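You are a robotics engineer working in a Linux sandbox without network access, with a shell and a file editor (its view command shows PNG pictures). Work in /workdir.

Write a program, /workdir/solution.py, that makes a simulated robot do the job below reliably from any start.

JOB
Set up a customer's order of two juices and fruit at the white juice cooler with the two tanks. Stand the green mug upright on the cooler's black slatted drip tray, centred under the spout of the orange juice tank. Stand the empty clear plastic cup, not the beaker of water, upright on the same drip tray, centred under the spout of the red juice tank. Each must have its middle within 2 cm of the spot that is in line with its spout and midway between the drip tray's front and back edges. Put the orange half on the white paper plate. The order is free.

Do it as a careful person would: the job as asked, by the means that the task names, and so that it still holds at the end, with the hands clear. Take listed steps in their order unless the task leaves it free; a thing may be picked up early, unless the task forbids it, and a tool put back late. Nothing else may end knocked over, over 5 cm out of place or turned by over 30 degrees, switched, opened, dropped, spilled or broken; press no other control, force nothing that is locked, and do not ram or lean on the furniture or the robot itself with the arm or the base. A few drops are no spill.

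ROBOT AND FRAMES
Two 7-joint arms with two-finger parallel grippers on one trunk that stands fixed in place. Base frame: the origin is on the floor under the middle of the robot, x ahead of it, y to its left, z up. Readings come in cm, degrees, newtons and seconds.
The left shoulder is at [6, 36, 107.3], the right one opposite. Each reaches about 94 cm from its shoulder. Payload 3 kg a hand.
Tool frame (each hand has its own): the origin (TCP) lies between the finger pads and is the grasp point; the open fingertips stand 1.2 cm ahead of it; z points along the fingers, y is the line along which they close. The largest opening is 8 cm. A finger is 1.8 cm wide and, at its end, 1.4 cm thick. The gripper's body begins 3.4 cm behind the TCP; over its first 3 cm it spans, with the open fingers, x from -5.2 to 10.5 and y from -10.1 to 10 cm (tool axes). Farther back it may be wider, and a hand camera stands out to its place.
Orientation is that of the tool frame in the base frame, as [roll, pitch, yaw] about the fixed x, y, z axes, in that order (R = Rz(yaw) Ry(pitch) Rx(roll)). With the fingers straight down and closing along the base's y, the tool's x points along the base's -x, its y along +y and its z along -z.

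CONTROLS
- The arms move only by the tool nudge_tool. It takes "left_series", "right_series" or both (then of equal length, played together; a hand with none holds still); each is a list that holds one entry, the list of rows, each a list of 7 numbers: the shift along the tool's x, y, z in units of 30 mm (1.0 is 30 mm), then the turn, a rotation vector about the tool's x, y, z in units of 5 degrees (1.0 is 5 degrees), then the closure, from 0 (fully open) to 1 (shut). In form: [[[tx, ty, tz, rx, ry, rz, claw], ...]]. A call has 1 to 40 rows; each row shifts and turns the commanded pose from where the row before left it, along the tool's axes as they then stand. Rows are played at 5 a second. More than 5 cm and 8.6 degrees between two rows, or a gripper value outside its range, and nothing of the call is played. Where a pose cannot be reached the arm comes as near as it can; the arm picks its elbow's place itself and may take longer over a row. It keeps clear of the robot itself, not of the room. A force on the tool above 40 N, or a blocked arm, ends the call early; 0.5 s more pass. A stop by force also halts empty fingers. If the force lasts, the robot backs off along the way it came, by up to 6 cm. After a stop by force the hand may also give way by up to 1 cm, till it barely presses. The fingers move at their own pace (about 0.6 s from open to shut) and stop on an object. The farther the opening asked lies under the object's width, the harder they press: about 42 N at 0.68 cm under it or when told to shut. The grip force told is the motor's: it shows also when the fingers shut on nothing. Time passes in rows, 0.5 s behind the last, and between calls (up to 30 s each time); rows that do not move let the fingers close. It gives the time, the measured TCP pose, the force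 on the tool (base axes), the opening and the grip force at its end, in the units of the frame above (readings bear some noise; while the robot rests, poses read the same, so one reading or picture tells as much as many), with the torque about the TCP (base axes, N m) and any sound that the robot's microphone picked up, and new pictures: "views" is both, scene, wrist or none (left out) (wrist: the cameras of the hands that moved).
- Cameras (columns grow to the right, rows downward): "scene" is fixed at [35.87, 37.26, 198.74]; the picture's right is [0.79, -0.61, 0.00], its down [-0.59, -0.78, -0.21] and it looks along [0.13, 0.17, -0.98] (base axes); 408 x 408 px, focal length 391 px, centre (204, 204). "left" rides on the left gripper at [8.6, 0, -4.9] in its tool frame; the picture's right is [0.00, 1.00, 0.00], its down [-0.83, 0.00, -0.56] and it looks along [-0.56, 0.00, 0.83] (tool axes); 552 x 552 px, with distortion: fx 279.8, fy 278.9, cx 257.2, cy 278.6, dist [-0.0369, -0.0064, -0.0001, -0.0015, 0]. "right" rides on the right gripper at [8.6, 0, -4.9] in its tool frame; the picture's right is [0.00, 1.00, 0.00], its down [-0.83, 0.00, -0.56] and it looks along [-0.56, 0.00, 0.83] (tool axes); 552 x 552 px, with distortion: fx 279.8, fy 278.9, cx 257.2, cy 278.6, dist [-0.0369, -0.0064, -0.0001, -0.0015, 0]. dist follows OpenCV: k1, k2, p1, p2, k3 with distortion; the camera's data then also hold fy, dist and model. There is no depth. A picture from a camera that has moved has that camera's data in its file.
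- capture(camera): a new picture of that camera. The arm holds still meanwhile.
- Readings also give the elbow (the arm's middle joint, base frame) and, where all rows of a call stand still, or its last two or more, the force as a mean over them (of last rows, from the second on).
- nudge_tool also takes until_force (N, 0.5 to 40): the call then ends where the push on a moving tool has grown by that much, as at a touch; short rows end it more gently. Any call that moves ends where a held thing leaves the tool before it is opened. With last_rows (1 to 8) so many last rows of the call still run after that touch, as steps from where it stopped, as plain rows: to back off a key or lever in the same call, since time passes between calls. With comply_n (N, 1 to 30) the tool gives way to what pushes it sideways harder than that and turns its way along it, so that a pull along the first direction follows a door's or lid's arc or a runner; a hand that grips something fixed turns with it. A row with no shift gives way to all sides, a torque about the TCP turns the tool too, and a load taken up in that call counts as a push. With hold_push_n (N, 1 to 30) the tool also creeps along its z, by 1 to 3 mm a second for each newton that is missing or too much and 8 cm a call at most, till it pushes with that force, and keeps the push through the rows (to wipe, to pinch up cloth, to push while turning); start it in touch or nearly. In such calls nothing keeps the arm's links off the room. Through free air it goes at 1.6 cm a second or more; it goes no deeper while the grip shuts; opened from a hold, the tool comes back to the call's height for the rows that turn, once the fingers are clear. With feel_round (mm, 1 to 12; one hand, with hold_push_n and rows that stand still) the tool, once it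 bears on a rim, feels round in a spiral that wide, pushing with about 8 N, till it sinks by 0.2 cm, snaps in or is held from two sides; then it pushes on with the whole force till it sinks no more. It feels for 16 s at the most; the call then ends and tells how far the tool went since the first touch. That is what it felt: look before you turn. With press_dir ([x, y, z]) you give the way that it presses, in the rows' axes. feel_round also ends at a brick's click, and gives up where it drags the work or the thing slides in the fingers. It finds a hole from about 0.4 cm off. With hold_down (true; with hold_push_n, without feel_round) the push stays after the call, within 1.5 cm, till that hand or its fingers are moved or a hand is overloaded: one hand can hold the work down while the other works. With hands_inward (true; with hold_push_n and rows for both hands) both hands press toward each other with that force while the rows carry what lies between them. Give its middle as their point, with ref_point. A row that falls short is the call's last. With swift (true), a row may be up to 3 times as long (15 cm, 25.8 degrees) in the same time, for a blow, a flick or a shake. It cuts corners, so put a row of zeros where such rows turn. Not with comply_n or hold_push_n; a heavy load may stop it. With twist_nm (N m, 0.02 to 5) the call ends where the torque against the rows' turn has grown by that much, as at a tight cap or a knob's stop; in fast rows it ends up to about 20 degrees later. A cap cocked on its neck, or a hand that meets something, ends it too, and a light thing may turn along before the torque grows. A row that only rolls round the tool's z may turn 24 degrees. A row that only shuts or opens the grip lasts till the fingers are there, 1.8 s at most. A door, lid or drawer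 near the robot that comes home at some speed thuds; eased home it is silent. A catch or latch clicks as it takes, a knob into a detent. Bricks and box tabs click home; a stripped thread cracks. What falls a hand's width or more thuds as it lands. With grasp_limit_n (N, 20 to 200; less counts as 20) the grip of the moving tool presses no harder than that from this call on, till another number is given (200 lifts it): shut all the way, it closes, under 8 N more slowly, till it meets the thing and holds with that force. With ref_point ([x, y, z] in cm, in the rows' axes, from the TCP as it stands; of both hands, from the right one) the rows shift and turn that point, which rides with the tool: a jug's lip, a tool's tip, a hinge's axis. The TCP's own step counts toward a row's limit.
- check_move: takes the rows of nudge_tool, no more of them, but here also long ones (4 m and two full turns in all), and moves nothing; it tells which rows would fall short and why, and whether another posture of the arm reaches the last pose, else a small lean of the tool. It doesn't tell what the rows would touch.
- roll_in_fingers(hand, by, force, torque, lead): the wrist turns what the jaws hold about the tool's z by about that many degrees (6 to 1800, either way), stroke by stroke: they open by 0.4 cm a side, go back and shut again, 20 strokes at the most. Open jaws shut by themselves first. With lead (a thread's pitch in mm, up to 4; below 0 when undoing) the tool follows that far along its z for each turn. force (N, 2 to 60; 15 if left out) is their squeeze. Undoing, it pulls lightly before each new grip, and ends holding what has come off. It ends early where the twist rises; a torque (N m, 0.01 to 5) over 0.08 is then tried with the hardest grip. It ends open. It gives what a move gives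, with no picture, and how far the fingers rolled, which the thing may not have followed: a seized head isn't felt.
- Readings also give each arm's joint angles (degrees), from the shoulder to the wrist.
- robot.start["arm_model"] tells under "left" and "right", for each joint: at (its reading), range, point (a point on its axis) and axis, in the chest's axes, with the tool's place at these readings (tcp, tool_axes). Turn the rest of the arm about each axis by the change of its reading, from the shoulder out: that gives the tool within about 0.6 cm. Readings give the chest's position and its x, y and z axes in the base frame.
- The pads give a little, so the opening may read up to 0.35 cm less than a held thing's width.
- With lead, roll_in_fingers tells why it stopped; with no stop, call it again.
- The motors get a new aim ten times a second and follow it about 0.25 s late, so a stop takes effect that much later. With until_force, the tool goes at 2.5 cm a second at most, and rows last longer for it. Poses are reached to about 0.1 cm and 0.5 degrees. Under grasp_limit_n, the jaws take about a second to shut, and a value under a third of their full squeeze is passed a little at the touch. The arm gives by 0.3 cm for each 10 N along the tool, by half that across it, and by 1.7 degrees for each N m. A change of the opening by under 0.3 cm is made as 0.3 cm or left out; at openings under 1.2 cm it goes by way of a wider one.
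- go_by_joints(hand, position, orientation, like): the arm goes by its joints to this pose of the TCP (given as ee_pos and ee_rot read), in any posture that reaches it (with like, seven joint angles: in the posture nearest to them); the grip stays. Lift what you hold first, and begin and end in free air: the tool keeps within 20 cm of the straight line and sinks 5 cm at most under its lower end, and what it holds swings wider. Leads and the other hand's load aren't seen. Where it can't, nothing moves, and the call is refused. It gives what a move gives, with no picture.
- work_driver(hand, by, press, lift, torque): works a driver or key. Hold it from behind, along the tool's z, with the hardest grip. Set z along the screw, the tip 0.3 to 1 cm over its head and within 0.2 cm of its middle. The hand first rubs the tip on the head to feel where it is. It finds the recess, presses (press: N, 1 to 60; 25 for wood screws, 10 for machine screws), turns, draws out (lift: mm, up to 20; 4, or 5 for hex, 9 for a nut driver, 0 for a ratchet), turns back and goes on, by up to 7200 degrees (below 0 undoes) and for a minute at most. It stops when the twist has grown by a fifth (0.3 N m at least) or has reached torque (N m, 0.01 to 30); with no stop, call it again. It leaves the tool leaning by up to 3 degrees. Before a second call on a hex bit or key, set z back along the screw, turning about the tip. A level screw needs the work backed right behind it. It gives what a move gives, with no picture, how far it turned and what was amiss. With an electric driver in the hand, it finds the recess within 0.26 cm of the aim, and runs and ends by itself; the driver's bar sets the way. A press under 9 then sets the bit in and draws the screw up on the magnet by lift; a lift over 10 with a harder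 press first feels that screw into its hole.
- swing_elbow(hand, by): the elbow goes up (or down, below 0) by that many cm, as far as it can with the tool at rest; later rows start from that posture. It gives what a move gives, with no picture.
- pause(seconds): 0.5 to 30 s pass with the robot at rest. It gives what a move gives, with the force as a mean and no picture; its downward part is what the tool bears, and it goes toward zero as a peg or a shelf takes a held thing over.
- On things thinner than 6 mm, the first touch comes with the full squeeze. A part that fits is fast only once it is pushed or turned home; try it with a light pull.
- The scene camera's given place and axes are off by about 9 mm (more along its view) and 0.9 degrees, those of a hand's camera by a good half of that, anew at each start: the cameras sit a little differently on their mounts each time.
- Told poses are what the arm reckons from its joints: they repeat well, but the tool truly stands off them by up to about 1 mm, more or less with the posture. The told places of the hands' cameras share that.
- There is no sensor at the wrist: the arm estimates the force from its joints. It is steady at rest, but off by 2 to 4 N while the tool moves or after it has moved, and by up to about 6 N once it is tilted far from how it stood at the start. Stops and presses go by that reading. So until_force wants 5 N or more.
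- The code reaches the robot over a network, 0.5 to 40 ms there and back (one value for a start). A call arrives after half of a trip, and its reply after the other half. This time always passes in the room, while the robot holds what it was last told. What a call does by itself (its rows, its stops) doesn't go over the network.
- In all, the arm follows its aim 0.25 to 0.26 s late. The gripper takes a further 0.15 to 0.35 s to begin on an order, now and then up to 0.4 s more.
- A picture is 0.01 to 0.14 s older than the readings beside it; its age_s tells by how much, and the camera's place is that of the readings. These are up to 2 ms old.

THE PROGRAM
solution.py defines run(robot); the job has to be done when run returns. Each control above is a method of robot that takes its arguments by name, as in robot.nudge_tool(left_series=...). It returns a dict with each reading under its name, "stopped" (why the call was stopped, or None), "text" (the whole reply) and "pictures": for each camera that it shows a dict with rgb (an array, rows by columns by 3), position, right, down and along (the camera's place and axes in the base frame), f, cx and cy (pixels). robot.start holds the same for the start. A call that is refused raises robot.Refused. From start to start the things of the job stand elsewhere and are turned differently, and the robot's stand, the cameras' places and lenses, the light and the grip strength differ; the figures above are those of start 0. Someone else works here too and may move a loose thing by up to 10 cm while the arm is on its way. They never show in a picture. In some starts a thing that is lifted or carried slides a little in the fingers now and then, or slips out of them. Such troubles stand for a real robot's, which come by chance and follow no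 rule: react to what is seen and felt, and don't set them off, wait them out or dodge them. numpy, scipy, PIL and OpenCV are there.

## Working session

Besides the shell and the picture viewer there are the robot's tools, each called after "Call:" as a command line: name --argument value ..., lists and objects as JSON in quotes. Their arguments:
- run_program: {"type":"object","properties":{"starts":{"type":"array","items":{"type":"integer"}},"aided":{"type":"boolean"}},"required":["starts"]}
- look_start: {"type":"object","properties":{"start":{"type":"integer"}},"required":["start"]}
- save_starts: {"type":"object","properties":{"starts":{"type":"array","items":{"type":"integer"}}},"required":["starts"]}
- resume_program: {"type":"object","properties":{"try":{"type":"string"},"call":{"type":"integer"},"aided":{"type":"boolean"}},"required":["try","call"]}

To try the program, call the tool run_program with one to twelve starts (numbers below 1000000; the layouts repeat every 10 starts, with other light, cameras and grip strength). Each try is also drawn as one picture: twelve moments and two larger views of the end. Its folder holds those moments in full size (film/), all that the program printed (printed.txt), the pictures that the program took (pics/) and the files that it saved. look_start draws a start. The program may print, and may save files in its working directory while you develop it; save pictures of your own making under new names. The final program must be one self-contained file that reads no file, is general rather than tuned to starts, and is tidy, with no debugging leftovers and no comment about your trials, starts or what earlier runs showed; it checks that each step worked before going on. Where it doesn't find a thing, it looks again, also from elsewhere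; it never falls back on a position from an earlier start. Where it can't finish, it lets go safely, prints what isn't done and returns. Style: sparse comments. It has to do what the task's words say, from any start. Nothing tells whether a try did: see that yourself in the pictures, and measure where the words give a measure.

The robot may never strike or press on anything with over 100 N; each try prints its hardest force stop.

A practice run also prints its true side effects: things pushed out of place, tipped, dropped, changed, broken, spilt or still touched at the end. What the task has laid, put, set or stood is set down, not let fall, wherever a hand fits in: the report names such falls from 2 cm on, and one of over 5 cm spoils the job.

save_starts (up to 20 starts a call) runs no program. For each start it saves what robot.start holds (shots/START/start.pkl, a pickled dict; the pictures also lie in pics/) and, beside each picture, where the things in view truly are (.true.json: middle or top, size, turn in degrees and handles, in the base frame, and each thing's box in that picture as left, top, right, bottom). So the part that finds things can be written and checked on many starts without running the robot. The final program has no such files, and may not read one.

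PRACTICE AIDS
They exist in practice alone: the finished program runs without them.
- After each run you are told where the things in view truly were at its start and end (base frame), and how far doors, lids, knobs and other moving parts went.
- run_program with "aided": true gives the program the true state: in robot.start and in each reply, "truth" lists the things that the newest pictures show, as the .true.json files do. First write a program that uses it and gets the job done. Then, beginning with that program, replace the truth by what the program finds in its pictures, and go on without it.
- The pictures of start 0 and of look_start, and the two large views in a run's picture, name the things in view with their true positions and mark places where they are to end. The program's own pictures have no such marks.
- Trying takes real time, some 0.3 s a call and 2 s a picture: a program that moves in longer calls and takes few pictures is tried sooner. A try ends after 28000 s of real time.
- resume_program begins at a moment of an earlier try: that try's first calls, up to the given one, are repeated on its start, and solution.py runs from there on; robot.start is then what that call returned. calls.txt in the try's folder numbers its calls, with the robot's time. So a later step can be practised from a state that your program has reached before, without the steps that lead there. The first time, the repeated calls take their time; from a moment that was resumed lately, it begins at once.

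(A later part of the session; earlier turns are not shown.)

```bash
cd /workdir && cat src/a_head.py
```

```text
"""Stands the mug and the clear cup under the juice cooler's spouts and puts the orange half on the plate.

Lengths are in cm, angles in degrees. Planning is done in the cooler's frame: the origin lies on the
floor under the middle of the drip tray, x points into the counter, y along it to the left, z up.
"""
import contextlib
import functools
import heapq
import itertools
from collections import namedtuple

import cv2
import numpy as np
from scipy import ndimage, optimize
from scipy.spatial.transform import Rotation

HANDS = ("left", "right")
UP = np.array([0.0, 0.0, 1.0])

COUNTER_Z = 80.0
COUNTER_EDGE = -7.5
TRAY_Z = 84.2
TRAY_HALF = np.array([5.3, 18.9])
SLAT_PITCH = 1.1
PADDLE_X, PADDLE_Z = 4.0, 99.9
SPOUT_SPREAD = 10.0
PLATE_FLOOR = 0.45
COOLER_BOXES = (
    ((-5.5, -19.3, 0.0), (6.0, 19.3, TRAY_Z)),
    ((5.7, -20.2, 0.0), (42.0, 20.2, 108.5)),
    ((0.2, -20.2, 108.0), (38.0, 20.2, 144.0)),
)
SPOUT_BOXES = (
    ((3.5, -1.3, 99.7), (6.0, 1.3, 108.0)),
    ((1.3, -1.3, 104.5), (4.0, 1.3, 108.0)),
)

Kind = namedtuple("Kind", "radius height ring")
KINDS = {
    "cup": Kind(3.75, 9.6, 3.63),
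    "mug": Kind(3.9, 9.5, 3.9),
    "orange": Kind(3.4, 3.4, 3.4),
    "plate": Kind(8.9, 1.8, 8.85),
    "beaker": Kind(4.0, 12.0, 3.9),
}
WATER_LEVEL = 8.9
HANDLE_REACH = 7.7
HANDLE_LOOP = np.array([(5.3, 8.0), (6.6, 7.2), (7.15, 5.5), (6.6, 3.8), (5.3, 3.0)])
CUP_TAPER, CUP_BASE = 5.5, 2.83
MAX_OPENING = 8.0


class Trouble(Exception):
    """A step did not work; the job looks again and tries anew."""


class Blocked(Trouble):
    """A thing cannot be moved as things stand."""


def turned(spin):
    return cv2.Rodrigues(np.asarray(spin, float))[0]


def about_z(angle):
    return turned(np.radians(angle) * UP)


def toward(angle):
    angle = np.radians(angle)
    return np.stack([np.cos(angle), np.sin(angle), np.zeros_like(angle)], axis=-1)


def bearing(vector):
    return np.degrees(np.arctan2(vector[1], vector[0]))


def angle_between(a, b):
    return abs((a - b + 180) % 360 - 180)


def unit(vector):
    return vector / max(np.linalg.norm(vector), 1e-9)


def lattice(*axes):
    return np.stack(np.meshgrid(*axes, indexing="ij"), axis=-1).astype(float)


def attitude(heading, tilt, lean=0.0, camera_on_top=False):
    """Tool axes for fingers that point `tilt` off straight down, towards `heading`."""
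    axes = Rotation.from_euler("yxz", [180 - tilt, lean, heading], degrees=True).as_matrix()
    return axes @ about_z(180) if camera_on_top else axes


class Pose(namedtuple("Pose", "p R")):
    def moved(self, shift):
        return Pose(self.p + shift, self.R)

    def at(self, x=None, y=None, z=None):
        return Pose(np.array([old if new is None else new for old, new in zip(self.p, (x, y, z))]), self.R)

    def out(self, points):
        return points @ self.R.T + self.p

    def into(self, points):
        return (points - self.p) @ self.R

    def turn_to(self, other):
        return Rotation.from_matrix(self.R.T @ other.R).as_rotvec()

    def relative(self, other):
        return Pose(self.into(other.p), self.R.T @ other.R)

    def then(self, other):
        return Pose(self.out(other.p), self.R @ other.R)

    def steps_to(self, other, step, turn):
        spin = self.turn_to(other)
        count = max(np.linalg.norm(other.p - self.p) / step, np.degrees(np.linalg.norm(spin)) / turn)
        count = max(1, int(np.ceil(count)))
        return [Pose(self.p + (other.p - self.p) * part, self.R @ turned(spin * part))
                for part in np.arange(1, count + 1) / count]

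    def along(self, way, step, turn):
        return [pose for a, b in zip([self, *way], way) for pose in a.steps_to(b, step, turn)]


class Thing(namedtuple("Thing", "name foot handle", defaults=(None,))):
    """`foot` is the middle of the underside, `handle` the bearing of the mug's handle."""

    @property
    def kind(self):
        return KINDS[self.name]

    @property
    def middle(self):
        """The foot of the middle of its outline, handle and all."""
        return self.foot if self.handle is None else self.foot + (HANDLE_REACH - self.kind.radius) / 2 * toward(self.handle)

    def pillars(self):
        """Upright cylinders (foot, radius, height) that enclose it."""
        body = [(self.foot, self.kind.radius, self.kind.height)]
        if self.handle is None:
            return body
        return body + [(self.foot + reach * toward(self.handle), 1.0, 9.0) for reach in (5.0, HANDLE_REACH - 1.0)]

    def points(self):
        ring = toward(np.arange(0, 360, 30.0))
        return np.vstack([foot + radius * ring + z * UP
                          for foot, radius, height in self.pillars() for z in (0, height / 2, height)])


# ---------------------------------------------------------------- the robot's shape

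def box_points(low, high, step=2.0):
    return lattice(*[np.linspace(a, b, 2 + int((b - a) / step)) for a, b in zip(low, high)]).reshape(-1, 3)


HAND_POINTS = np.vstack([
    box_points((-2.0, -9.2, -10.0), (2.0, 9.2, -3.5), 2.6),
    lattice((-1.0, 1.0), (-10.1, 10.1), (-10.0, -7.8, -5.6, -3.5)).reshape(-1, 3),
    box_points((-5.2, -1.7, -8.3), (-3.0, 1.7, -4.3)),
    [(x, y, z) for x, z in ((5.0, -7.8), (7.5, -6.3), (9.2, -4.6), (10.6, -6.6), (9.0, -8.2)) for y in (-1.6, 1.6)],
])
WRIST_BALLS = np.array([(0, 0, -13, 4.7), (0, 0, -17, 4.7), (0, 0, -21, 4.7), (0, 0, -25, 4.7), (0, -7, -14, 2.5), (0, 7, -14, 2.5)])
HAND_BALLS = np.array([(0, 0, -2, 5.0), (0, -7, -6.5, 4.5), (0, 7, -6.5, 4.5), (7.5, 0, -6.5, 4.0), (0, 0, -12, 6.0)])
# The forearm as balls: how far inward along the sixth joint's axis, how far back from the wrist, and the radius.
FOREARM_BALLS = np.array([(0, 0, 6.0), (7.5, 0, 6.0), (7.5, 9, 4.0), (4, 17, 5.5), (0, 24, 6.0), (0, 31, 6.5), (0, 38, 9.0)])
WRIST_BACK, WRIST_OFFSET, ARM_SPAN = 20.7, 8.8, (18.0, 71.9)
EASY_POSTURE = np.array([-45.0, -10, 0, 120, 0, 70, -30])
CAMERA_AT = np.array([8.6, 0.0, -4.9])


def finger_parts(opening):
    """Corner points of both fingers' tips and shanks in the tool frame."""
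    parts = []
    for side in (-1, 1):
        tip = lattice((-0.9, 0.9), opening / 2 + np.array([0.0, 1.45]), (-0.6, 1.2)).reshape(-1, 3)
        knuckle = lattice((-1.2, 1.2), opening / 2 + np.array([0.9, 2.7]), (-3.4, -2.0)).reshape(-1, 3)
        parts += [tip * (1, side, 1), np.vstack([tip[(tip[:, 2] < 0) & (tip[:, 1] > opening / 2)], knuckle]) * (1, side, 1)]
    return parts
```

```bash
cd /workdir && cat src/b_eyes.py
```

```text
# ---------------------------------------------------------------- pictures

def blurred(image, sigma):
    return cv2.GaussianBlur(image, (0, 0), sigma)


def sample(layer, pixels):
    flat = np.resize(pixels.astype(np.float32).reshape(-1, 2), (pixels.size // 2048 + 1, 1024, 2))
    values = cv2.remap(layer, flat, None, cv2.INTER_LINEAR, borderMode=cv2.BORDER_REPLICATE)
    return values.reshape(-1, *layer.shape[2:])[:pixels.size // 2].reshape(*pixels.shape[:-1], *layer.shape[2:])


def normals_of(line):
    """Unit vectors across a run of pixels."""
    along = np.gradient(line, axis=-2)
    return along[..., ::-1] * (1, -1) / (np.linalg.norm(along, axis=-1, keepdims=True) + 1e-9)


def polish(score, guess, scales):
    """Climbs to the nearest maximum of `score`."""
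    simplex = np.vstack([guess, guess + np.diag(scales)])
    best = optimize.minimize(lambda values: -score(values), guess, method="Nelder-Mead",
                             options=dict(initial_simplex=simplex, xatol=0.01, fatol=1e-4))
    return best.x, -best.fun


class View:
    """A picture with its camera's lens and its pose in the given frame."""

    def __init__(self, picture, frame):
        self.rgb = picture["rgb"].astype(np.float32)
        self.shade = np.log(self.rgb.mean(axis=2) + 8)
        axes = np.column_stack([picture[key] for key in ("right", "down", "along")])
        self.camera = frame.relative(Pose(np.array(picture["position"]), axes))
        self.focus = np.array([picture["f"], picture.get("fy", picture["f"])])
        self.centre = np.array([picture["cx"], picture["cy"]])
        self.lens = picture.get("dist", np.zeros(5))
        self.free = np.zeros(self.shade.shape, np.float32)
        self.free[3:-3, 3:-3] = 1

    def image_of(self, local):
        k1, k2, p1, p2, k3 = self.lens
        depth = np.maximum(local[..., 2], 0.01)
        x, y = np.clip(local[..., 0] / depth, -9, 9), np.clip(local[..., 1] / depth, -9, 9)
        square = np.minimum(x * x + y * y, 2.5)
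        radial = 1 + square * (k1 + square * (k2 + square * k3))
        bent = np.stack([x * radial + 2 * p1 * x * y + p2 * (square + 2 * x * x),
                         y * radial + 2 * p2 * x * y + p1 * (square + 2 * y * y)], axis=-1)
        return bent * self.focus + self.centre

    def pixels(self, points):
        return self.image_of(self.camera.into(points))

    def sees(self, points):
        return sample(self.free, self.pixels(points)) > 0.5

    def grain(self):
        """How the edges and lines run at each pixel, as a doubled angle; faint ones count nearly in full."""
        dy, dx = np.gradient(blurred(self.shade, 0.85))
        noise = np.percentile(dx * dx + dy * dy, 35)
        tensor = blurred(np.dstack([dx * dx - dy * dy, 2 * dx * dy, dx * dx + dy * dy]), 1.4)
        return tensor[..., :2] / (tensor[..., 2:] + noise) * self.free[..., None]

    def tints(self):
        cast = np.median((self.rgb + 8) / np.exp(self.shade)[..., None], axis=(0, 1))
        red, green, blue = np.moveaxis(blurred(self.rgb, 0.8) / cast, 2, 0)
        orange = np.minimum((red - blue) / (red + 10) - 0.4, (red - green) / (red + 10) - 0.15)
        return {"mug": np.clip(((green - np.maximum(red, blue)) / (green + 10) - 0.12) / 0.15, 0, 1),
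                "orange": np.clip(orange / 0.15, 0, 1), "water": np.log((blue + 8) / (red + 8))}

    def follows(self, line):
        """How well the picture's edges follow each run of points."""
        at = self.pixels(line)
        x, y = np.moveaxis(normals_of(at), -1, 0)
        grain = sample(self.grain, at)
        return (grain[..., 0] * (x * x - y * y) + grain[..., 1] * 2 * x * y).mean(axis=-1)

    def shows(self, layer, points):
        return sample(layer * self.free, self.pixels(points)).mean(axis=-1)

    def beside(self, points, margin):
        """0 where these points' hull shows, and `margin` pixels round it; else 1."""
        outline = cv2.convexHull(self.pixels(points).reshape(-1, 2).round().astype(np.int32))
        return cv2.polylines(cv2.fillConvexPoly(np.ones_like(self.free), outline, 0), [outline], True, 0, 2 * margin + 1)

    def mask_hand(self, pose, opening):
        for part in [*finger_parts(opening), box_points((-3, -5.5, -3.4), (2.9, 5.5, -3.0))]:
            self.free *= self.beside(pose.out(part), 4)


def camera_fix(view, pose, opening):
    """How a hand's camera really sits on its mount, from where the dark finger pads show, and how well that fits."""
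    inner, outer = opening / 2 + 0.35, opening / 2 + 1.02
    corners = np.array([(0.96, inner, 0.85), (0.96, outer, 0.85), (0.96, outer, -0.61),
                        (-0.96, outer, -0.61), (-0.96, inner, -0.61)])
    pad = np.vstack([np.linspace(a, b, count + 2)[1:-1] for a, b, count in zip(corners, corners[1:], (4, 10, 10, 4))])
    pads = view.camera.into(pose.out(np.stack([pad, pad[::-1] * (1, -1, 1)])))
    across = normals_of(view.image_of(pads))

    def contrast(shade, local, reach):
        at = view.image_of(local)
        step = sample(shade, at + reach * across) - sample(shade, at - reach * across)
        return np.tanh(step / 0.8).mean(axis=-1)

    shifts = lattice(*[np.arange(-1.8, 1.81, 0.15)] * 3).reshape(-1, 1, 1, 3)
    rough = contrast(blurred(view.shade, 2), pads - shifts, 4.0).min(axis=-1)
    shade = blurred(view.shade, 1)
    values, fit = polish(lambda v: contrast(shade, Pose(v[:3], about_z(v[3])).into(pads), 1.5).mean(),
                         np.r_[shifts[rough.argmax()].ravel(), 0.0], (0.08, 0.08, 0.08, 0.4))
    return Pose(values[:3], about_z(values[3])), fit


# ---------------------------------------------------------------- finding the cooler

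def find_tray(views):
    """The cooler's frame, roughly, from the slats of its drip tray; None if they don't show."""
    cell = 0.25
    plane = lattice(np.arange(15, 125, cell), np.arange(-100, 100, cell), [TRAY_Z])[:, :, 0]
    ripples = []
    for view in views:
        shade = sample(view.shade, view.pixels(plane))
        ripples.append(np.clip(shade - blurred(shade, 2), -0.15, 0.15) * view.sees(plane))
    window = lattice(*[np.arange(-24.0, 25)] * 2, [0])[:, :, 0]
    best = (0.3, None)
    for heading in np.arange(-85.0, 86, 5):
        phase = (2 * np.pi / SLAT_PITCH * plane @ toward(heading + 90)).astype(np.float32)
        wave = np.dstack([np.cos(phase), np.sin(phase)])
        strength = np.max([np.linalg.norm(blurred(ripple[..., None] * wave, 5)[::4, ::4], axis=2) for ripple in ripples], 0)
        beyond = (np.abs(window @ about_z(heading))[..., :2] - TRAY_HALF).max(axis=2)
        inside, around = beyond < -0.7, (beyond > 0.7) & (beyond < 4)
        fit = cv2.filter2D(np.tanh(strength / 0.03), -1, inside / inside.sum() - around / around.sum())
        if fit.max() > best[0]:
            best = fit.max(), Pose(plane[::4, ::4].reshape(-1, 3)[fit.argmax()] * (1, 1, 0), about_z(heading))
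    return best[1]


def cooler_edges(spread):
    """Pairs of points on the dark and the light side of the tray's and the paddles' edges."""
    back, side = TRAY_HALF
    edges = [((back, -16, TRAY_Z), (back, 16, TRAY_Z), (0.4, 0, 0)), ((-back, -16, TRAY_Z), (-back, 16, TRAY_Z), (0.3, 0, 0))]
    for sign in (1, -1):
        y = sign * spread
        edges += [((-4, sign * side, TRAY_Z), (4, sign * side, TRAY_Z), (0, sign * 0.35, 0)),
                  ((PADDLE_X, y - 0.7, PADDLE_Z), (PADDLE_X, y + 0.7, PADDLE_Z), (0, 0, -0.4))]
        edges += [((PADDLE_X, y + 1.1 * way, PADDLE_Z + 0.5), (PADDLE_X, y + 1.1 * way, PADDLE_Z + 3), (0, 0.4 * way, 0))
                  for way in (1, -1)]
    return np.array([[np.linspace(a, b, 8) + way * np.array(lighter) for a, b, lighter in edges] for way in (-1, 1)])


def fit_cooler(view):
    """From a view of its front: the cooler's frame and the y of each juice's spout, or None."""
    def contrast(shade, points):
        values = sample(shade, view.pixels(points))
        return np.tanh((values[..., 1, :, :] - values[..., 0, :, :]) / 0.5).mean(axis=(-1, -2))

    def frame(values):
        return Pose(np.array([values[0], values[1], 0.0]), about_z(values[2]))

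    shade, shifts = blurred(view.shade, 1), lattice(*[np.arange(-6, 6.1, 0.3)] * 2, [0]).reshape(-1, 1, 1, 1, 3)
    fits = []
    for turn in np.arange(-7.5, 7.6, 1.5):
        rough = contrast(shade, cooler_edges(SPOUT_SPREAD) @ about_z(turn).T + shifts)
        fits.append(polish(lambda v: contrast(shade, frame(v).out(cooler_edges(v[3]))),
                           np.r_[shifts[rough.argmax()].ravel()[:2], turn, SPOUT_SPREAD], (0.15, 0.15, 0.7, 0.15)))
    values, fit = max(fits, key=lambda found: found[1])
    site, yellowness = frame(values), {}
    for y in (values[3], -values[3]):
        tank = site.out(box_points((1, y - 5, 110.5), (1, y + 5, 114)))
        if fit < 0.65 or not view.sees(tank).any():
            return None
        red, green, blue = np.median(sample(view.rgb, view.pixels(tank[view.sees(tank)])), axis=0)
        yellowness[y] = (green - blue) / (red + 1)
    if max(yellowness.values()) - min(yellowness.values()) < 0.08:
        return None
    return site, dict(zip(("red", "orange"), sorted(yellowness, key=yellowness.get)))


# ---------------------------------------------------------------- finding the things

def arc(feet, radius, height, middle, half, count):
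    angles = np.asarray(middle)[..., None] + half * (np.arange(count) * 2 + 1 - count) / count
    return feet[:, None] + radius * toward(angles) + height * UP


def wall_outline(view, feet, low, high, height):
    """The two side lines of an upright cone, and the bearing and half the width of the wall that shows."""
    eye = view.camera.p - feet
    facing = bearing(eye.T)
    half = np.degrees(np.arccos(np.minimum((low + (high - low) * eye[:, 2] / height) / np.hypot(*eye[:, :2].T), 1)))
    part = np.linspace(0.15, 0.9, 6)[:, None]
    sides = [feet[:, None] + (low + (high - low) * part) * toward(facing + way * half)[:, None] + height * part * UP
             for way in (1, -1)]
    return sides, facing, half


def vessel_fit(view, feet, low, high, height):
    sides, facing, half = wall_outline(view, feet, low, high, height)
    return 0.7 * view.follows(arc(feet, high, height, 0.0, 180, 28)) + 0.15 * sum(map(view.follows, sides))


def cup_fit(view, feet):
    """A faint rim and sides; on the tray the cup also lightens the dark slots behind it."""
    _, height, ring = KINDS["cup"]
    edges = vessel_fit(view, feet, CUP_BASE, ring, height)
    if feet[0, 2] < TRAY_Z - 1:
        return edges
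    pitch = int(SLAT_PITCH * view.focus[0] / np.linalg.norm(feet.mean(axis=0) - view.camera.p)) | 1
    slots = cv2.morphologyEx(blurred(view.shade, 0.7), cv2.MORPH_OPEN, np.ones((pitch, pitch)))
    _, facing, half = wall_outline(view, feet, CUP_BASE, ring, height)
    inside, outside = (sample(slots, view.pixels(np.hstack([arc(feet, CUP_BASE + way, 0.0, facing, 75, 8),
                                                            arc(feet, CUP_BASE + 0.2 + way, 2.0, facing, 2 * half[:, None], 2)])))
                       for way in (-0.5, 0.5))
    return 0.6 * edges + 0.55 * np.tanh((inside - outside) / 0.4).mean(axis=-1)


def beaker_fit(view, feet):
    """A taller clear vessel with a water surface that is bluer than what is round it."""
    _, height, ring = KINDS["beaker"]
    facing, blue = bearing((view.camera.p - feet).T), view.tints["water"]
    wall = np.hstack([arc(feet, CUP_BASE, z, facing, 60, 4) for z in (3.0, 5.5)])
    surface, around = (view.shows(blue, arc(feet, radius, WATER_LEVEL, 0.0, 180, 8)) for radius in (2.4, 5.0))
    water = np.tanh((surface - np.maximum(view.shows(blue, wall), around)) / 0.04)
    return (0.5 * vessel_fit(view, feet, CUP_BASE, ring, height) + 0.25 * view.follows(arc(feet, 3.3, WATER_LEVEL, 0.0, 180, 20))
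            + 0.2 * view.follows(arc(feet, CUP_BASE, 0.0, facing, 75, 8)) + 0.25 * water)


def mug_fit(view, feet):
    """A rim over a green wall, with no green inside it."""
    radius, height, _ = KINDS["mug"]
    facing, green = bearing((view.camera.p - feet).T), view.tints["mug"]
    wall = np.hstack([arc(feet, radius, z, facing, 60, 5) for z in (3.0, 7.5)])
    colour = view.shows(green, wall) - view.shows(green, arc(feet, 2.6, height, 0.0, 180, 8))
    return 0.5 * vessel_fit(view, feet, radius - 0.2, radius, height) + 0.5 * colour


def plate_fit(view, feet):
    """A rim that is lighter inside than outside, but for where the steel glares."""
    _, height, ring = KINDS["plate"]
    rim = arc(feet, ring, height, 0.0, 180, 32)
    seen = view.sees(rim)
    inside, outside = (sample(view.shade, view.pixels(arc(feet, ring + way, height, 0.0, 180, 32))) for way in (-0.6, 0.6))
    lighter = np.tanh((inside - outside) / 0.15)
    lighter = (np.maximum(lighter, -0.4 * lighter) * seen).mean(axis=-1)
    return (view.follows(rim) + lighter) / 2 / np.maximum(seen.mean(axis=-1), 0.45)


def dome_outline(view, feet, radius):
    sight = feet - view.camera.p
    span = np.linalg.norm(sight, axis=1)[:, None, None]
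    sight = sight[:, None] / span
    level = np.cross(sight, UP)
    level /= np.linalg.norm(level, axis=-1, keepdims=True) + 1e-9
    around = toward(np.arange(0, 360, 18.0))
    ball = around[:, :1] * level + around[:, 1:2] * np.cross(level, sight)
    ball = ball * np.sqrt(np.maximum(1 - (radius / span) ** 2, 0)) - sight * radius / span
    base = around[:, :1] * level + around[:, 1:2] * np.cross(UP, level)
    return feet[:, None] + radius * np.where(ball[..., 2:] > 0, ball, base)


def orange_fit(view, feet):
    """Orange inside a dome's outline and not around it."""
    shows = [view.shows(view.tints["orange"], dome_outline(view, feet, KINDS["orange"].radius * scale))
             for scale in (0.5, 0.85, 0.97, 1.05, 1.2)]
    return sum(shows[:3]) / 3 - sum(shows[3:]) / 2


FITS = {"plate": plate_fit, "orange": orange_fit, "mug": mug_fit, "beaker": beaker_fit, "cup": cup_fit}
FOUND = {"plate": 0.48, "orange": 0.35, "mug": 0.45, "beaker": 0.3, "cup": 0.47}
SURE = {"plate": 0.5, "orange": 0.55, "mug": 0.72, "cup": 0.52}
COUNTER_GRID = lattice(np.arange(COUNTER_EDGE, 54, 0.4), np.arange(21, 102, 0.4), [COUNTER_Z])[:, :, 0]
TRAY_GRID = lattice(np.arange(-5, 3, 0.4), np.arange(-18, 18, 0.4), [TRAY_Z])[:, :, 0]


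def fit_map(view, name, feet, taken):
    """The fit at each of these feet that no other thing has taken, and the share of the thing that would show there."""
    flat, kind = feet.reshape(-1, 3), KINDS[name]
    share = view.sees(arc(flat, kind.radius, kind.height, 0.0, 180, 12)).mean(axis=1)
    share[share < 0.3] = 0
    for other in taken:
        apart = np.linalg.norm((flat - other.foot)[:, :2], axis=1) - kind.radius - other.kind.radius
        if name == "beaker":
            share[apart < 0.5] = 0
        elif "plate" not in (name, other.name):
            share[apart < -1.5] = 0
    fit = np.zeros(len(flat))
    if share.any():
        fit[share > 0] = FITS[name](view, flat[share > 0])
    return fit.reshape(feet.shape[:-1]), share.reshape(feet.shape[:-1])


def agreed_map(views, name, feet, taken):
    """The fit over several views; the near ones count most."""
    total, weight = 0.0, 0.25
    for view in views:
        fit, share = fit_map(view, name, feet, taken)
        share = share * np.minimum(45 / np.linalg.norm(feet - view.camera.p, axis=-1), 1.2) ** 3
        total, weight = total + ndimage.maximum_filter(fit * share, 3), weight + ndimage.maximum_filter(share, 3)
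    return blurred(total / weight, 0.6)


def search(views, name, taken, grids):
    """The thing wherever it stands on these grids of feet, or None."""
    best = (FOUND[name], None)
    for feet in grids:
        score = agreed_map(views, name, feet, taken)
        if name == "cup" and feet is COUNTER_GRID:
            score[ndimage.maximum_filter(agreed_map(views, "beaker", feet, taken), 9) > score - 0.1] = 0
        if score.max() > best[0]:
            best = score.max(), feet.reshape(-1, 3)[score.argmax()]
    if best[1] is None:
        return None
    return Thing(name, best[1], handle_bearing(views, best[1]) if name == "mug" else None)


def pinpoint(view, thing, reach, taken):
    """The thing as one close view shows it, within `reach` of where it should be, or None."""
    name, offsets = thing.name, np.arange(-reach, reach + 0.01, 0.25)
    around = thing.foot + lattice(offsets, offsets, [0]).reshape(-1, 3)
    on_tray = (np.abs(around[:, :2]) < TRAY_HALF).all(axis=1)
    on_counter = (around[:, 0] > COUNTER_EDGE) & (around[:, 1] > TRAY_HALF[1] + 2)
    best = (SURE[name], None)
    for feet, z in ((around[on_tray], TRAY_Z), (around[on_counter], COUNTER_Z)):
        feet[:, 2] = z
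        fit = fit_map(view, name, feet, taken)[0] if len(feet) else np.zeros(1)
        if fit.max() > best[0] - 0.15:
            place, top = polish(lambda xy: FITS[name](view, np.array([[*xy, z]]))[0], feet[fit.argmax(), :2], (0.1, 0.1))
            if top > best[0]:
                best = top, np.array([*place, z])
    if best[1] is None:
        return None
    return Thing(name, best[1], handle_bearing([view], best[1], thing.handle) if name == "mug" else None)


def handle_bearing(views, foot, expected=None):
    """Where green shows beside the mug's body."""
    bearings = np.arange(-180.0, 180, 5)
    loop = foot + toward(bearings)[:, None] * HANDLE_LOOP[:, :1] + HANDLE_LOOP[:, 1:] * UP
    body = Thing("mug", foot).points()
    votes = sum(view.shows((view.tints["mug"] - 0.4) * view.beside(body, 3), loop) for view in views)
    votes = ndimage.gaussian_filter1d(votes, 1.0, mode="wrap")
    if expected is None:
        return bearings[votes.argmax()]
    return bearings[(votes - 0.004 * angle_between(bearings, expected)).argmax()] if votes.max() > 0.2 else expected


def bare_counter(view):
    """The pixels that show nothing but the steel top: smooth, of its hue and joined to its front strip."""
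    top = box_points((COUNTER_EDGE + 1, 21, COUNTER_Z), (56, 112, COUNTER_Z), 3)
    top = top[view.sees(top)]
    if len(top) < 20:
        return np.zeros_like(view.free)
    at = view.pixels(top)
    dy, dx = np.gradient(blurred(view.shade, 1.3))
    slope = np.hypot(dx, dy)
    hue = np.log(blurred(view.rgb, 2) + 8)
    hue -= hue.mean(axis=2, keepdims=True)
    smooth = ((slope < 0.008 + 2 * np.median(sample(slope, at))) & (view.free > view.beside(top, 6))
              & (np.linalg.norm(hue - np.median(sample(hue, at), axis=0), axis=2) < 0.12))
    smooth = ndimage.binary_opening(smooth, iterations=3)
    parts, _ = ndimage.label(smooth)
    column, row = at[top[:, 0] < max(top[:, 0].min() + 6, 14)].round().astype(int).T
    return ndimage.binary_dilation(np.isin(parts, parts[row, column]) & smooth, iterations=2).astype(np.float32)
```

```bash
cd /workdir && cat src/c_room.py
```

```text
# ---------------------------------------------------------------- what is in the way

def outside_by(beyond):
    return np.linalg.norm(np.maximum(beyond, 0), axis=-1) + np.minimum(beyond.max(axis=-1), 0)


def from_things(points, things):
    least = np.full(points.shape[:-1], np.inf)
    for foot, radius, height in (pillar for thing in things for pillar in thing.pillars()):
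        away = points - foot
        beyond = np.stack([np.hypot(away[..., 0], away[..., 1]) - radius, away[..., 2] - height], axis=-1)
        least = np.minimum(least, outside_by(beyond))
    return least


class Room:
    """Distances to the cooler, to the known things and to whatever else stands on the counter."""

    CELL, BORDER = 1.5, 9
    VOXELS = lattice(np.arange(COUNTER_EDGE + 3, 63, CELL), np.arange(24, 116, CELL), np.arange(COUNTER_Z + 0.5, 106, CELL))

    def __init__(self):
        self.spouts = {}
        self.things = {}
        self.glasses = []
        self.slack = 0.0
        self.empty, self.filled, self.hidden = np.zeros((3, *self.VOXELS.shape[:-1]), bool)
        self.gather_clutter()

    def others(self, name):
        return [thing for key, thing in self.things.items() if key != name]

    def carve(self, view):
        """Space is empty where the bare counter shows through it; known things hide what lies behind them."""
        plain = view.free.copy()
        for thing in self.things.values():
            plain *= view.beside(thing.points(), 5) if view.sees(thing.points()).any() else 1
        plain *= view.beside(box_points((*COOLER_BOXES[1][0][:2], COUNTER_Z), COOLER_BOXES[1][1], 10), 5)
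        at = view.pixels(self.VOXELS)
        bare, shown = sample(bare_counter(view), at) > 0.5, sample(plain, at) > 0.5
        self.empty |= bare & shown
        self.filled |= shown
        self.hidden |= view.sees(self.VOXELS) & ~shown
        for thing in self.things.values():
            self.empty |= np.linalg.norm((self.VOXELS - thing.foot)[..., :2], axis=-1) < thing.kind.radius + 1.5
        self.gather_clutter()

    def note_glasses(self, views):
        """The counter shows through clear vessels, so whatever looks like one is noted apart."""
        self.glasses = []
        for _ in range(6):
            glass = search(views, "beaker", [*self.things.values(), *self.glasses], [COUNTER_GRID[15:, 12:]])
            if not glass:
                break
            self.glasses.append(glass)

    def gather_clutter(self):
        unseen = ~self.hidden & (self.VOXELS[..., 2] < 102)
        standing = np.logical_and.accumulate(~self.empty & (self.filled | unseen), axis=2)
        standing = np.pad(standing, ((self.BORDER, self.BORDER), (self.BORDER, self.BORDER), (0, self.BORDER)))
        cells = np.where(standing, 0.5 - ndimage.distance_transform_edt(standing), ndimage.distance_transform_edt(~standing) - 0.5)
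        self.clutter = self.CELL * cells

    def boxes(self):
        return [*COOLER_BOXES, *((np.add(low, (0, y, 0)), np.add(high, (0, y, 0)))
                                 for y in self.spouts.values() for low, high in SPOUT_BOXES)]

    def distance(self, points, skip=()):
        cells = (points - self.VOXELS[0, 0, 0]) / self.CELL + (self.BORDER, self.BORDER, 0)
        least = ndimage.map_coordinates(self.clutter, np.moveaxis(cells, -1, 0), order=1, mode="nearest")
        least = np.minimum(least, from_things(points, self.glasses)) + self.slack
        for low, high in self.boxes():
            least = np.minimum(least, outside_by(np.maximum(low - points, points - high)))
        return np.minimum(least, from_things(points, [thing for thing in self.things.values() if thing.name not in skip]))

    def over_counter(self, points):
        return np.hypot(np.maximum(COUNTER_EDGE - points[..., 0], 0), np.maximum(points[..., 2] - COUNTER_Z, 0))

    def ball_gaps(self, balls):
        return (np.minimum(self.distance(balls[..., :3]), self.over_counter(balls[..., :3])) - balls[..., 3]).min(axis=-1)

    def hand_gaps(self, poses, opening, skip=()):
        """The gap that the hand keeps at each pose."""
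        body, wrist = placed(poses, HAND_POINTS), placed(poses, WRIST_BALLS[:, :3])
        return np.hstack([self.distance(placed(poses, np.vstack(finger_parts(opening))), skip),
                          self.distance(body, skip), self.over_counter(body),
                          np.minimum(self.distance(wrist, skip), self.over_counter(wrist)) - WRIST_BALLS[:, 3]]).min(axis=1)


def placed(poses, points):
    return np.array([pose.out(points) for pose in poses])


def after_getaway(gaps):
    """The least of these gaps; getting away from a tight start doesn't count."""
    return gaps[np.argmax(np.append(np.diff(gaps) < -0.05, True)):].min()


# ---------------------------------------------------------------- moving

RESTS = ((32, 68, 118, 20), (15, 78, 118, 45), (38, 52, 120, 0), (0, 80, 122, 70))


class Arm:
    def __init__(self, job, hand):
        self.job, self.hand = job, hand
        self.side = 1 if hand == "left" else -1
        self.model = {key: np.array(value) for key, value in job.robot.start["arm_model"][hand].items()}
        self.chest = Pose(np.array(job.state["chest position"]), np.array(job.state["chest axes"]).T)
        self.claw = 0.0
        self.parked = False
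        self.fix, self.fix_fit = Pose(np.zeros(3), np.eye(3)), 0.5

    def reading(self, name):
        return self.job.state[f"{self.hand}_{name}"]

    @property
    def other(self):
        return self.job.arms[1 - HANDS.index(self.hand)]

    @property
    def joints(self):
        return np.array(self.reading("joint angles"))

    @property
    def pose(self):
        axes = Rotation.from_euler("xyz", self.reading("ee_rot"), degrees=True).as_matrix()
        return self.job.site.relative(Pose(np.array(self.reading("ee_pos")), axes))

    def view(self, picture=None):
        view = View(picture or self.job.robot.capture(camera=self.hand)["pictures"][self.hand], self.job.site)
        opening = self.reading("width")
        if opening > MAX_OPENING - 0.3:
            self.fix, self.fix_fit = max((self.fix, self.fix_fit), camera_fix(view, self.pose, opening), key=lambda f: f[1])
        view.camera = view.camera.then(self.fix)
        view.mask_hand(self.pose, opening)
        return view

    def ease(self, pose):
        """How far the arm is from being fully folded or fully stretched."""
        inward = self.job.site.into(self.chest.out(self.model["point"][0])) - (pose.p - WRIST_BACK * pose.R[:, 2])
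        along = inward @ pose.R[:, 2]
        span = np.hypot(along, np.sqrt(max(inward @ inward - along ** 2, 0)) - WRIST_OFFSET)
        return min(span - ARM_SPAN[0], ARM_SPAN[1] - span)

    def chain(self, joints):
        """The joints' points and axes and the tool's pose at these joint angles."""
        link, points, axes = self.job.site.relative(self.chest), [], []
        for point, axis, angle in zip(self.model["point"], self.model["axis"], np.radians(joints - self.model["at"])):
            points.append(link.out(point))
            axes.append(link.R @ axis)
            turn = turned(axis * angle)
            link = link.then(Pose(point - turn @ point, turn))
        return np.array(points), np.array(axes), link.then(Pose(self.model["tcp"], self.model["tool_axes"].T))

    def solve(self, joints, goal, rounds=8):
        """The joint angles for the goal that lie nearest to these, or None."""
        low, high = self.model["range"].T
        for _ in range(rounds):
            points, axes, tool = self.chain(joints)
            miss = np.r_[(goal.p - tool.p) / 100, tool.R @ tool.turn_to(goal)]
            if np.linalg.norm(miss) < 0.004:
                break
            effect = np.vstack([np.cross(axes, tool.p - points).T / 100, axes.T])
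            for _ in range(2):
                step = np.degrees(effect.T @ np.linalg.solve(effect @ effect.T + 1e-4 * np.eye(6), miss))
                effect = effect * ((joints + step > low) & (joints + step < high))
            joints = np.clip(joints + np.clip(step, -20, 20), low, high)
        return joints if np.linalg.norm(miss) < 0.015 else None

    def postures(self, way):
        """The joint angles along the way, as the arm moves them as little as it can; None if it falls short."""
        found = [self.joints]
        for goal in self.pose.along(way, 2.5, 6):
            found.append(self.solve(found[-1], goal))
            if found[-1] is None:
                return None
        return found

    def balls(self, joints):
        """The forearm and then the hand as balls: x, y, z and radius."""
        points, axes, tool = self.chain(joints)
        back = axes[4] * np.sign(axes[4] @ (points[3] - points[5]))
        middles = np.vstack([points[5] + FOREARM_BALLS[:, :2] @ (-self.side * axes[5], back), tool.out(HAND_BALLS[:, :3])])
        return np.c_[middles, np.r_[FOREARM_BALLS[:, 2], HAND_BALLS[:, 3]]]

    def forearm_gap(self, way):
        postures = self.postures(way)
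        if postures is None:
            return -np.inf
        return after_getaway(self.job.room.ball_gaps(np.array([self.balls(joints)[:len(FOREARM_BALLS)] for joints in postures])))

    def gap_to_other(self, postures):
        own, other = np.array([self.balls(joints) for joints in postures])[:, :, None], self.other.balls(self.other.joints)
        return after_getaway((np.linalg.norm(own[..., :3] - other[:, :3], axis=-1) - own[..., 3] - other[:, 3]).min(axis=(1, 2)))

    def rows(self, poses):
        return [[*map(float, a.into(b.p) / 3), *map(float, np.degrees(a.turn_to(b)) / 5), self.claw]
                for a, b in zip([self.pose, *poses], poses)]

    def can_follow(self, way):
        postures = self.postures(way)
        if postures is None or self.gap_to_other(postures) < 5:
            return False
        try:
            reply = self.job.robot.check_move(**{f"{self.hand}_series": [self.rows(way)]})
        except self.job.robot.Refused:
            return False
        return "fall short" not in reply["text"]

    def play(self, rows, **options):
        self.parked = False
        for first in range(0, len(rows), 40):
            try:
                self.job.state = self.job.robot.nudge_tool(**{f"{self.hand}_series": [rows[first:first + 40]]}, **options)
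            except self.job.robot.Refused as refusal:
                return str(refusal)
            if self.job.state["stopped"]:
                return self.job.state["stopped"]
        return None

    def move(self, way, step=4.0, **options):
        """Follows the way and tells why it was stopped, if it was."""
        return self.play(self.rows(self.pose.along(way, step, 1.9 * step)), **options)

    def arrived(self, pose, within=0.6):
        now = self.pose
        return np.linalg.norm(now.p - pose.p) < within and np.degrees(np.linalg.norm(now.turn_to(pose))) < 5 * within

    def go(self, way, step=4.0, within=0.6, **options):
        stopped = self.move(way, step, **options)
        if not stopped and not self.arrived(way[-1], within / 2) and self.arrived(way[-1], 4.0):
            stopped = self.move(way[-1:], step / 2, **options)
        if stopped or not self.arrived(way[-1], within):
            raise Trouble(f"the {self.hand} hand did not get there ({stopped or 'out of reach'})")

    def set_opening(self, opening, **options):
        self.claw = 1 - opening / MAX_OPENING
        self.play([[0, 0, 0, 0, 0, 0, self.claw]] * 3, **options)

    def ways_to(self, goal):
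        """Ways for the empty hand: direct, over the top, and round through the aisle."""
        start = self.pose
        high = max(start.p[2], goal.p[2])
        shapes = [[start, goal], [start, start.at(z=high), goal.at(z=high), goal]]
        for z, lane in itertools.product((high, max(high, 110) + 2), (None, -14.0, -22.0)):
            first, last = (pose.at(x=lane and min(lane, pose.p[0]), z=z) for pose in (start, goal))
            shapes += [[start, first, last, goal], [start, start.at(z=z), first, last, goal.at(z=z), goal]]
        for shape in shapes:
            half = len(shape) // 2
            before, after = shape[half - 1], shape[half]
            middle = Pose((before.p + after.p) / 2, before.R @ turned(before.turn_to(after) / 2))
            yield [*shape[1:half], middle, *shape[half:]]
            if np.linalg.norm(before.turn_to(after)) > np.radians(100):
                yield [*shape[1:half], Pose(middle.p, middle.R @ about_z(180)), *shape[half:]]

    def clear_ways(self, goal, opening):
        """Those of the ways on which the hand keeps its distance."""
        start, room = self.pose, self.job.room
        needed = min(2.0, room.hand_gaps([start, goal], opening).min() - 0.3)
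        clear = (way for way in self.ways_to(goal) if room.hand_gaps(start.along(way, 2.5, 10), opening).min() > needed)
        return itertools.islice(clear, 5)

    def route(self, goal):
        return next((way for way in self.clear_ways(goal, self.reading("width"))
                     if self.forearm_gap(way) > 1.5 and self.can_follow(way)), None)

    def unwind(self, goal):
        """Goes by its joints to an easy posture at the goal, if there is room for that."""
        easy = self.solve(EASY_POSTURE, goal, 40)
        if easy is None or self.arrived(goal, 3.0) and np.abs(easy - self.joints).max() < 25:
            return
        postures = np.linspace(self.joints, easy, 30)
        if min(self.job.room.ball_gaps(np.array([self.balls(joints) for joints in postures])).min(), self.gap_to_other(postures)) < 6:
            return
        goal = self.job.site.then(goal)
        with contextlib.suppress(self.job.robot.Refused):
            self.job.state = self.job.robot.go_by_joints(
                hand=self.hand, position=goal.p.tolist(), like=easy.tolist(),
                orientation=Rotation.from_matrix(goal.R).as_euler("xyz", degrees=True).tolist())

    def park(self):
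        """Draws back to the robot's side; a twisted arm backs away from the counter until it can unwind."""
        rests = [self.job.site.relative(Pose(np.array([x, self.side * y, z]), attitude(self.side * heading, 0)))
                 for x, y, z, heading in RESTS]
        rests = [rest for rest in rests if self.job.room.hand_gaps([rest], MAX_OPENING)[0] > 8]
        for _ in range(4):
            if self.parked or not rests:
                return
            way = next(filter(None, map(self.route, rests)), None)
            if way:
                self.go(way, within=3.0)
            rest = way[-1] if way else rests[0]
            self.unwind(rest)
            self.parked = self.arrived(rest, 3.0)
            if not self.parked:
                self.back_away()

    def back_away(self):
        shifts = ((-9, 0, 3), (-7, 0, 7), (-7, 6, 3), (-7, -6, 3), (0, 0, 8), (-9, 0, -3))
        way = next(filter(None, (self.route(self.pose.moved(shift)) for shift in shifts)), None)
        if way:
            self.go(way, within=3.0)
```

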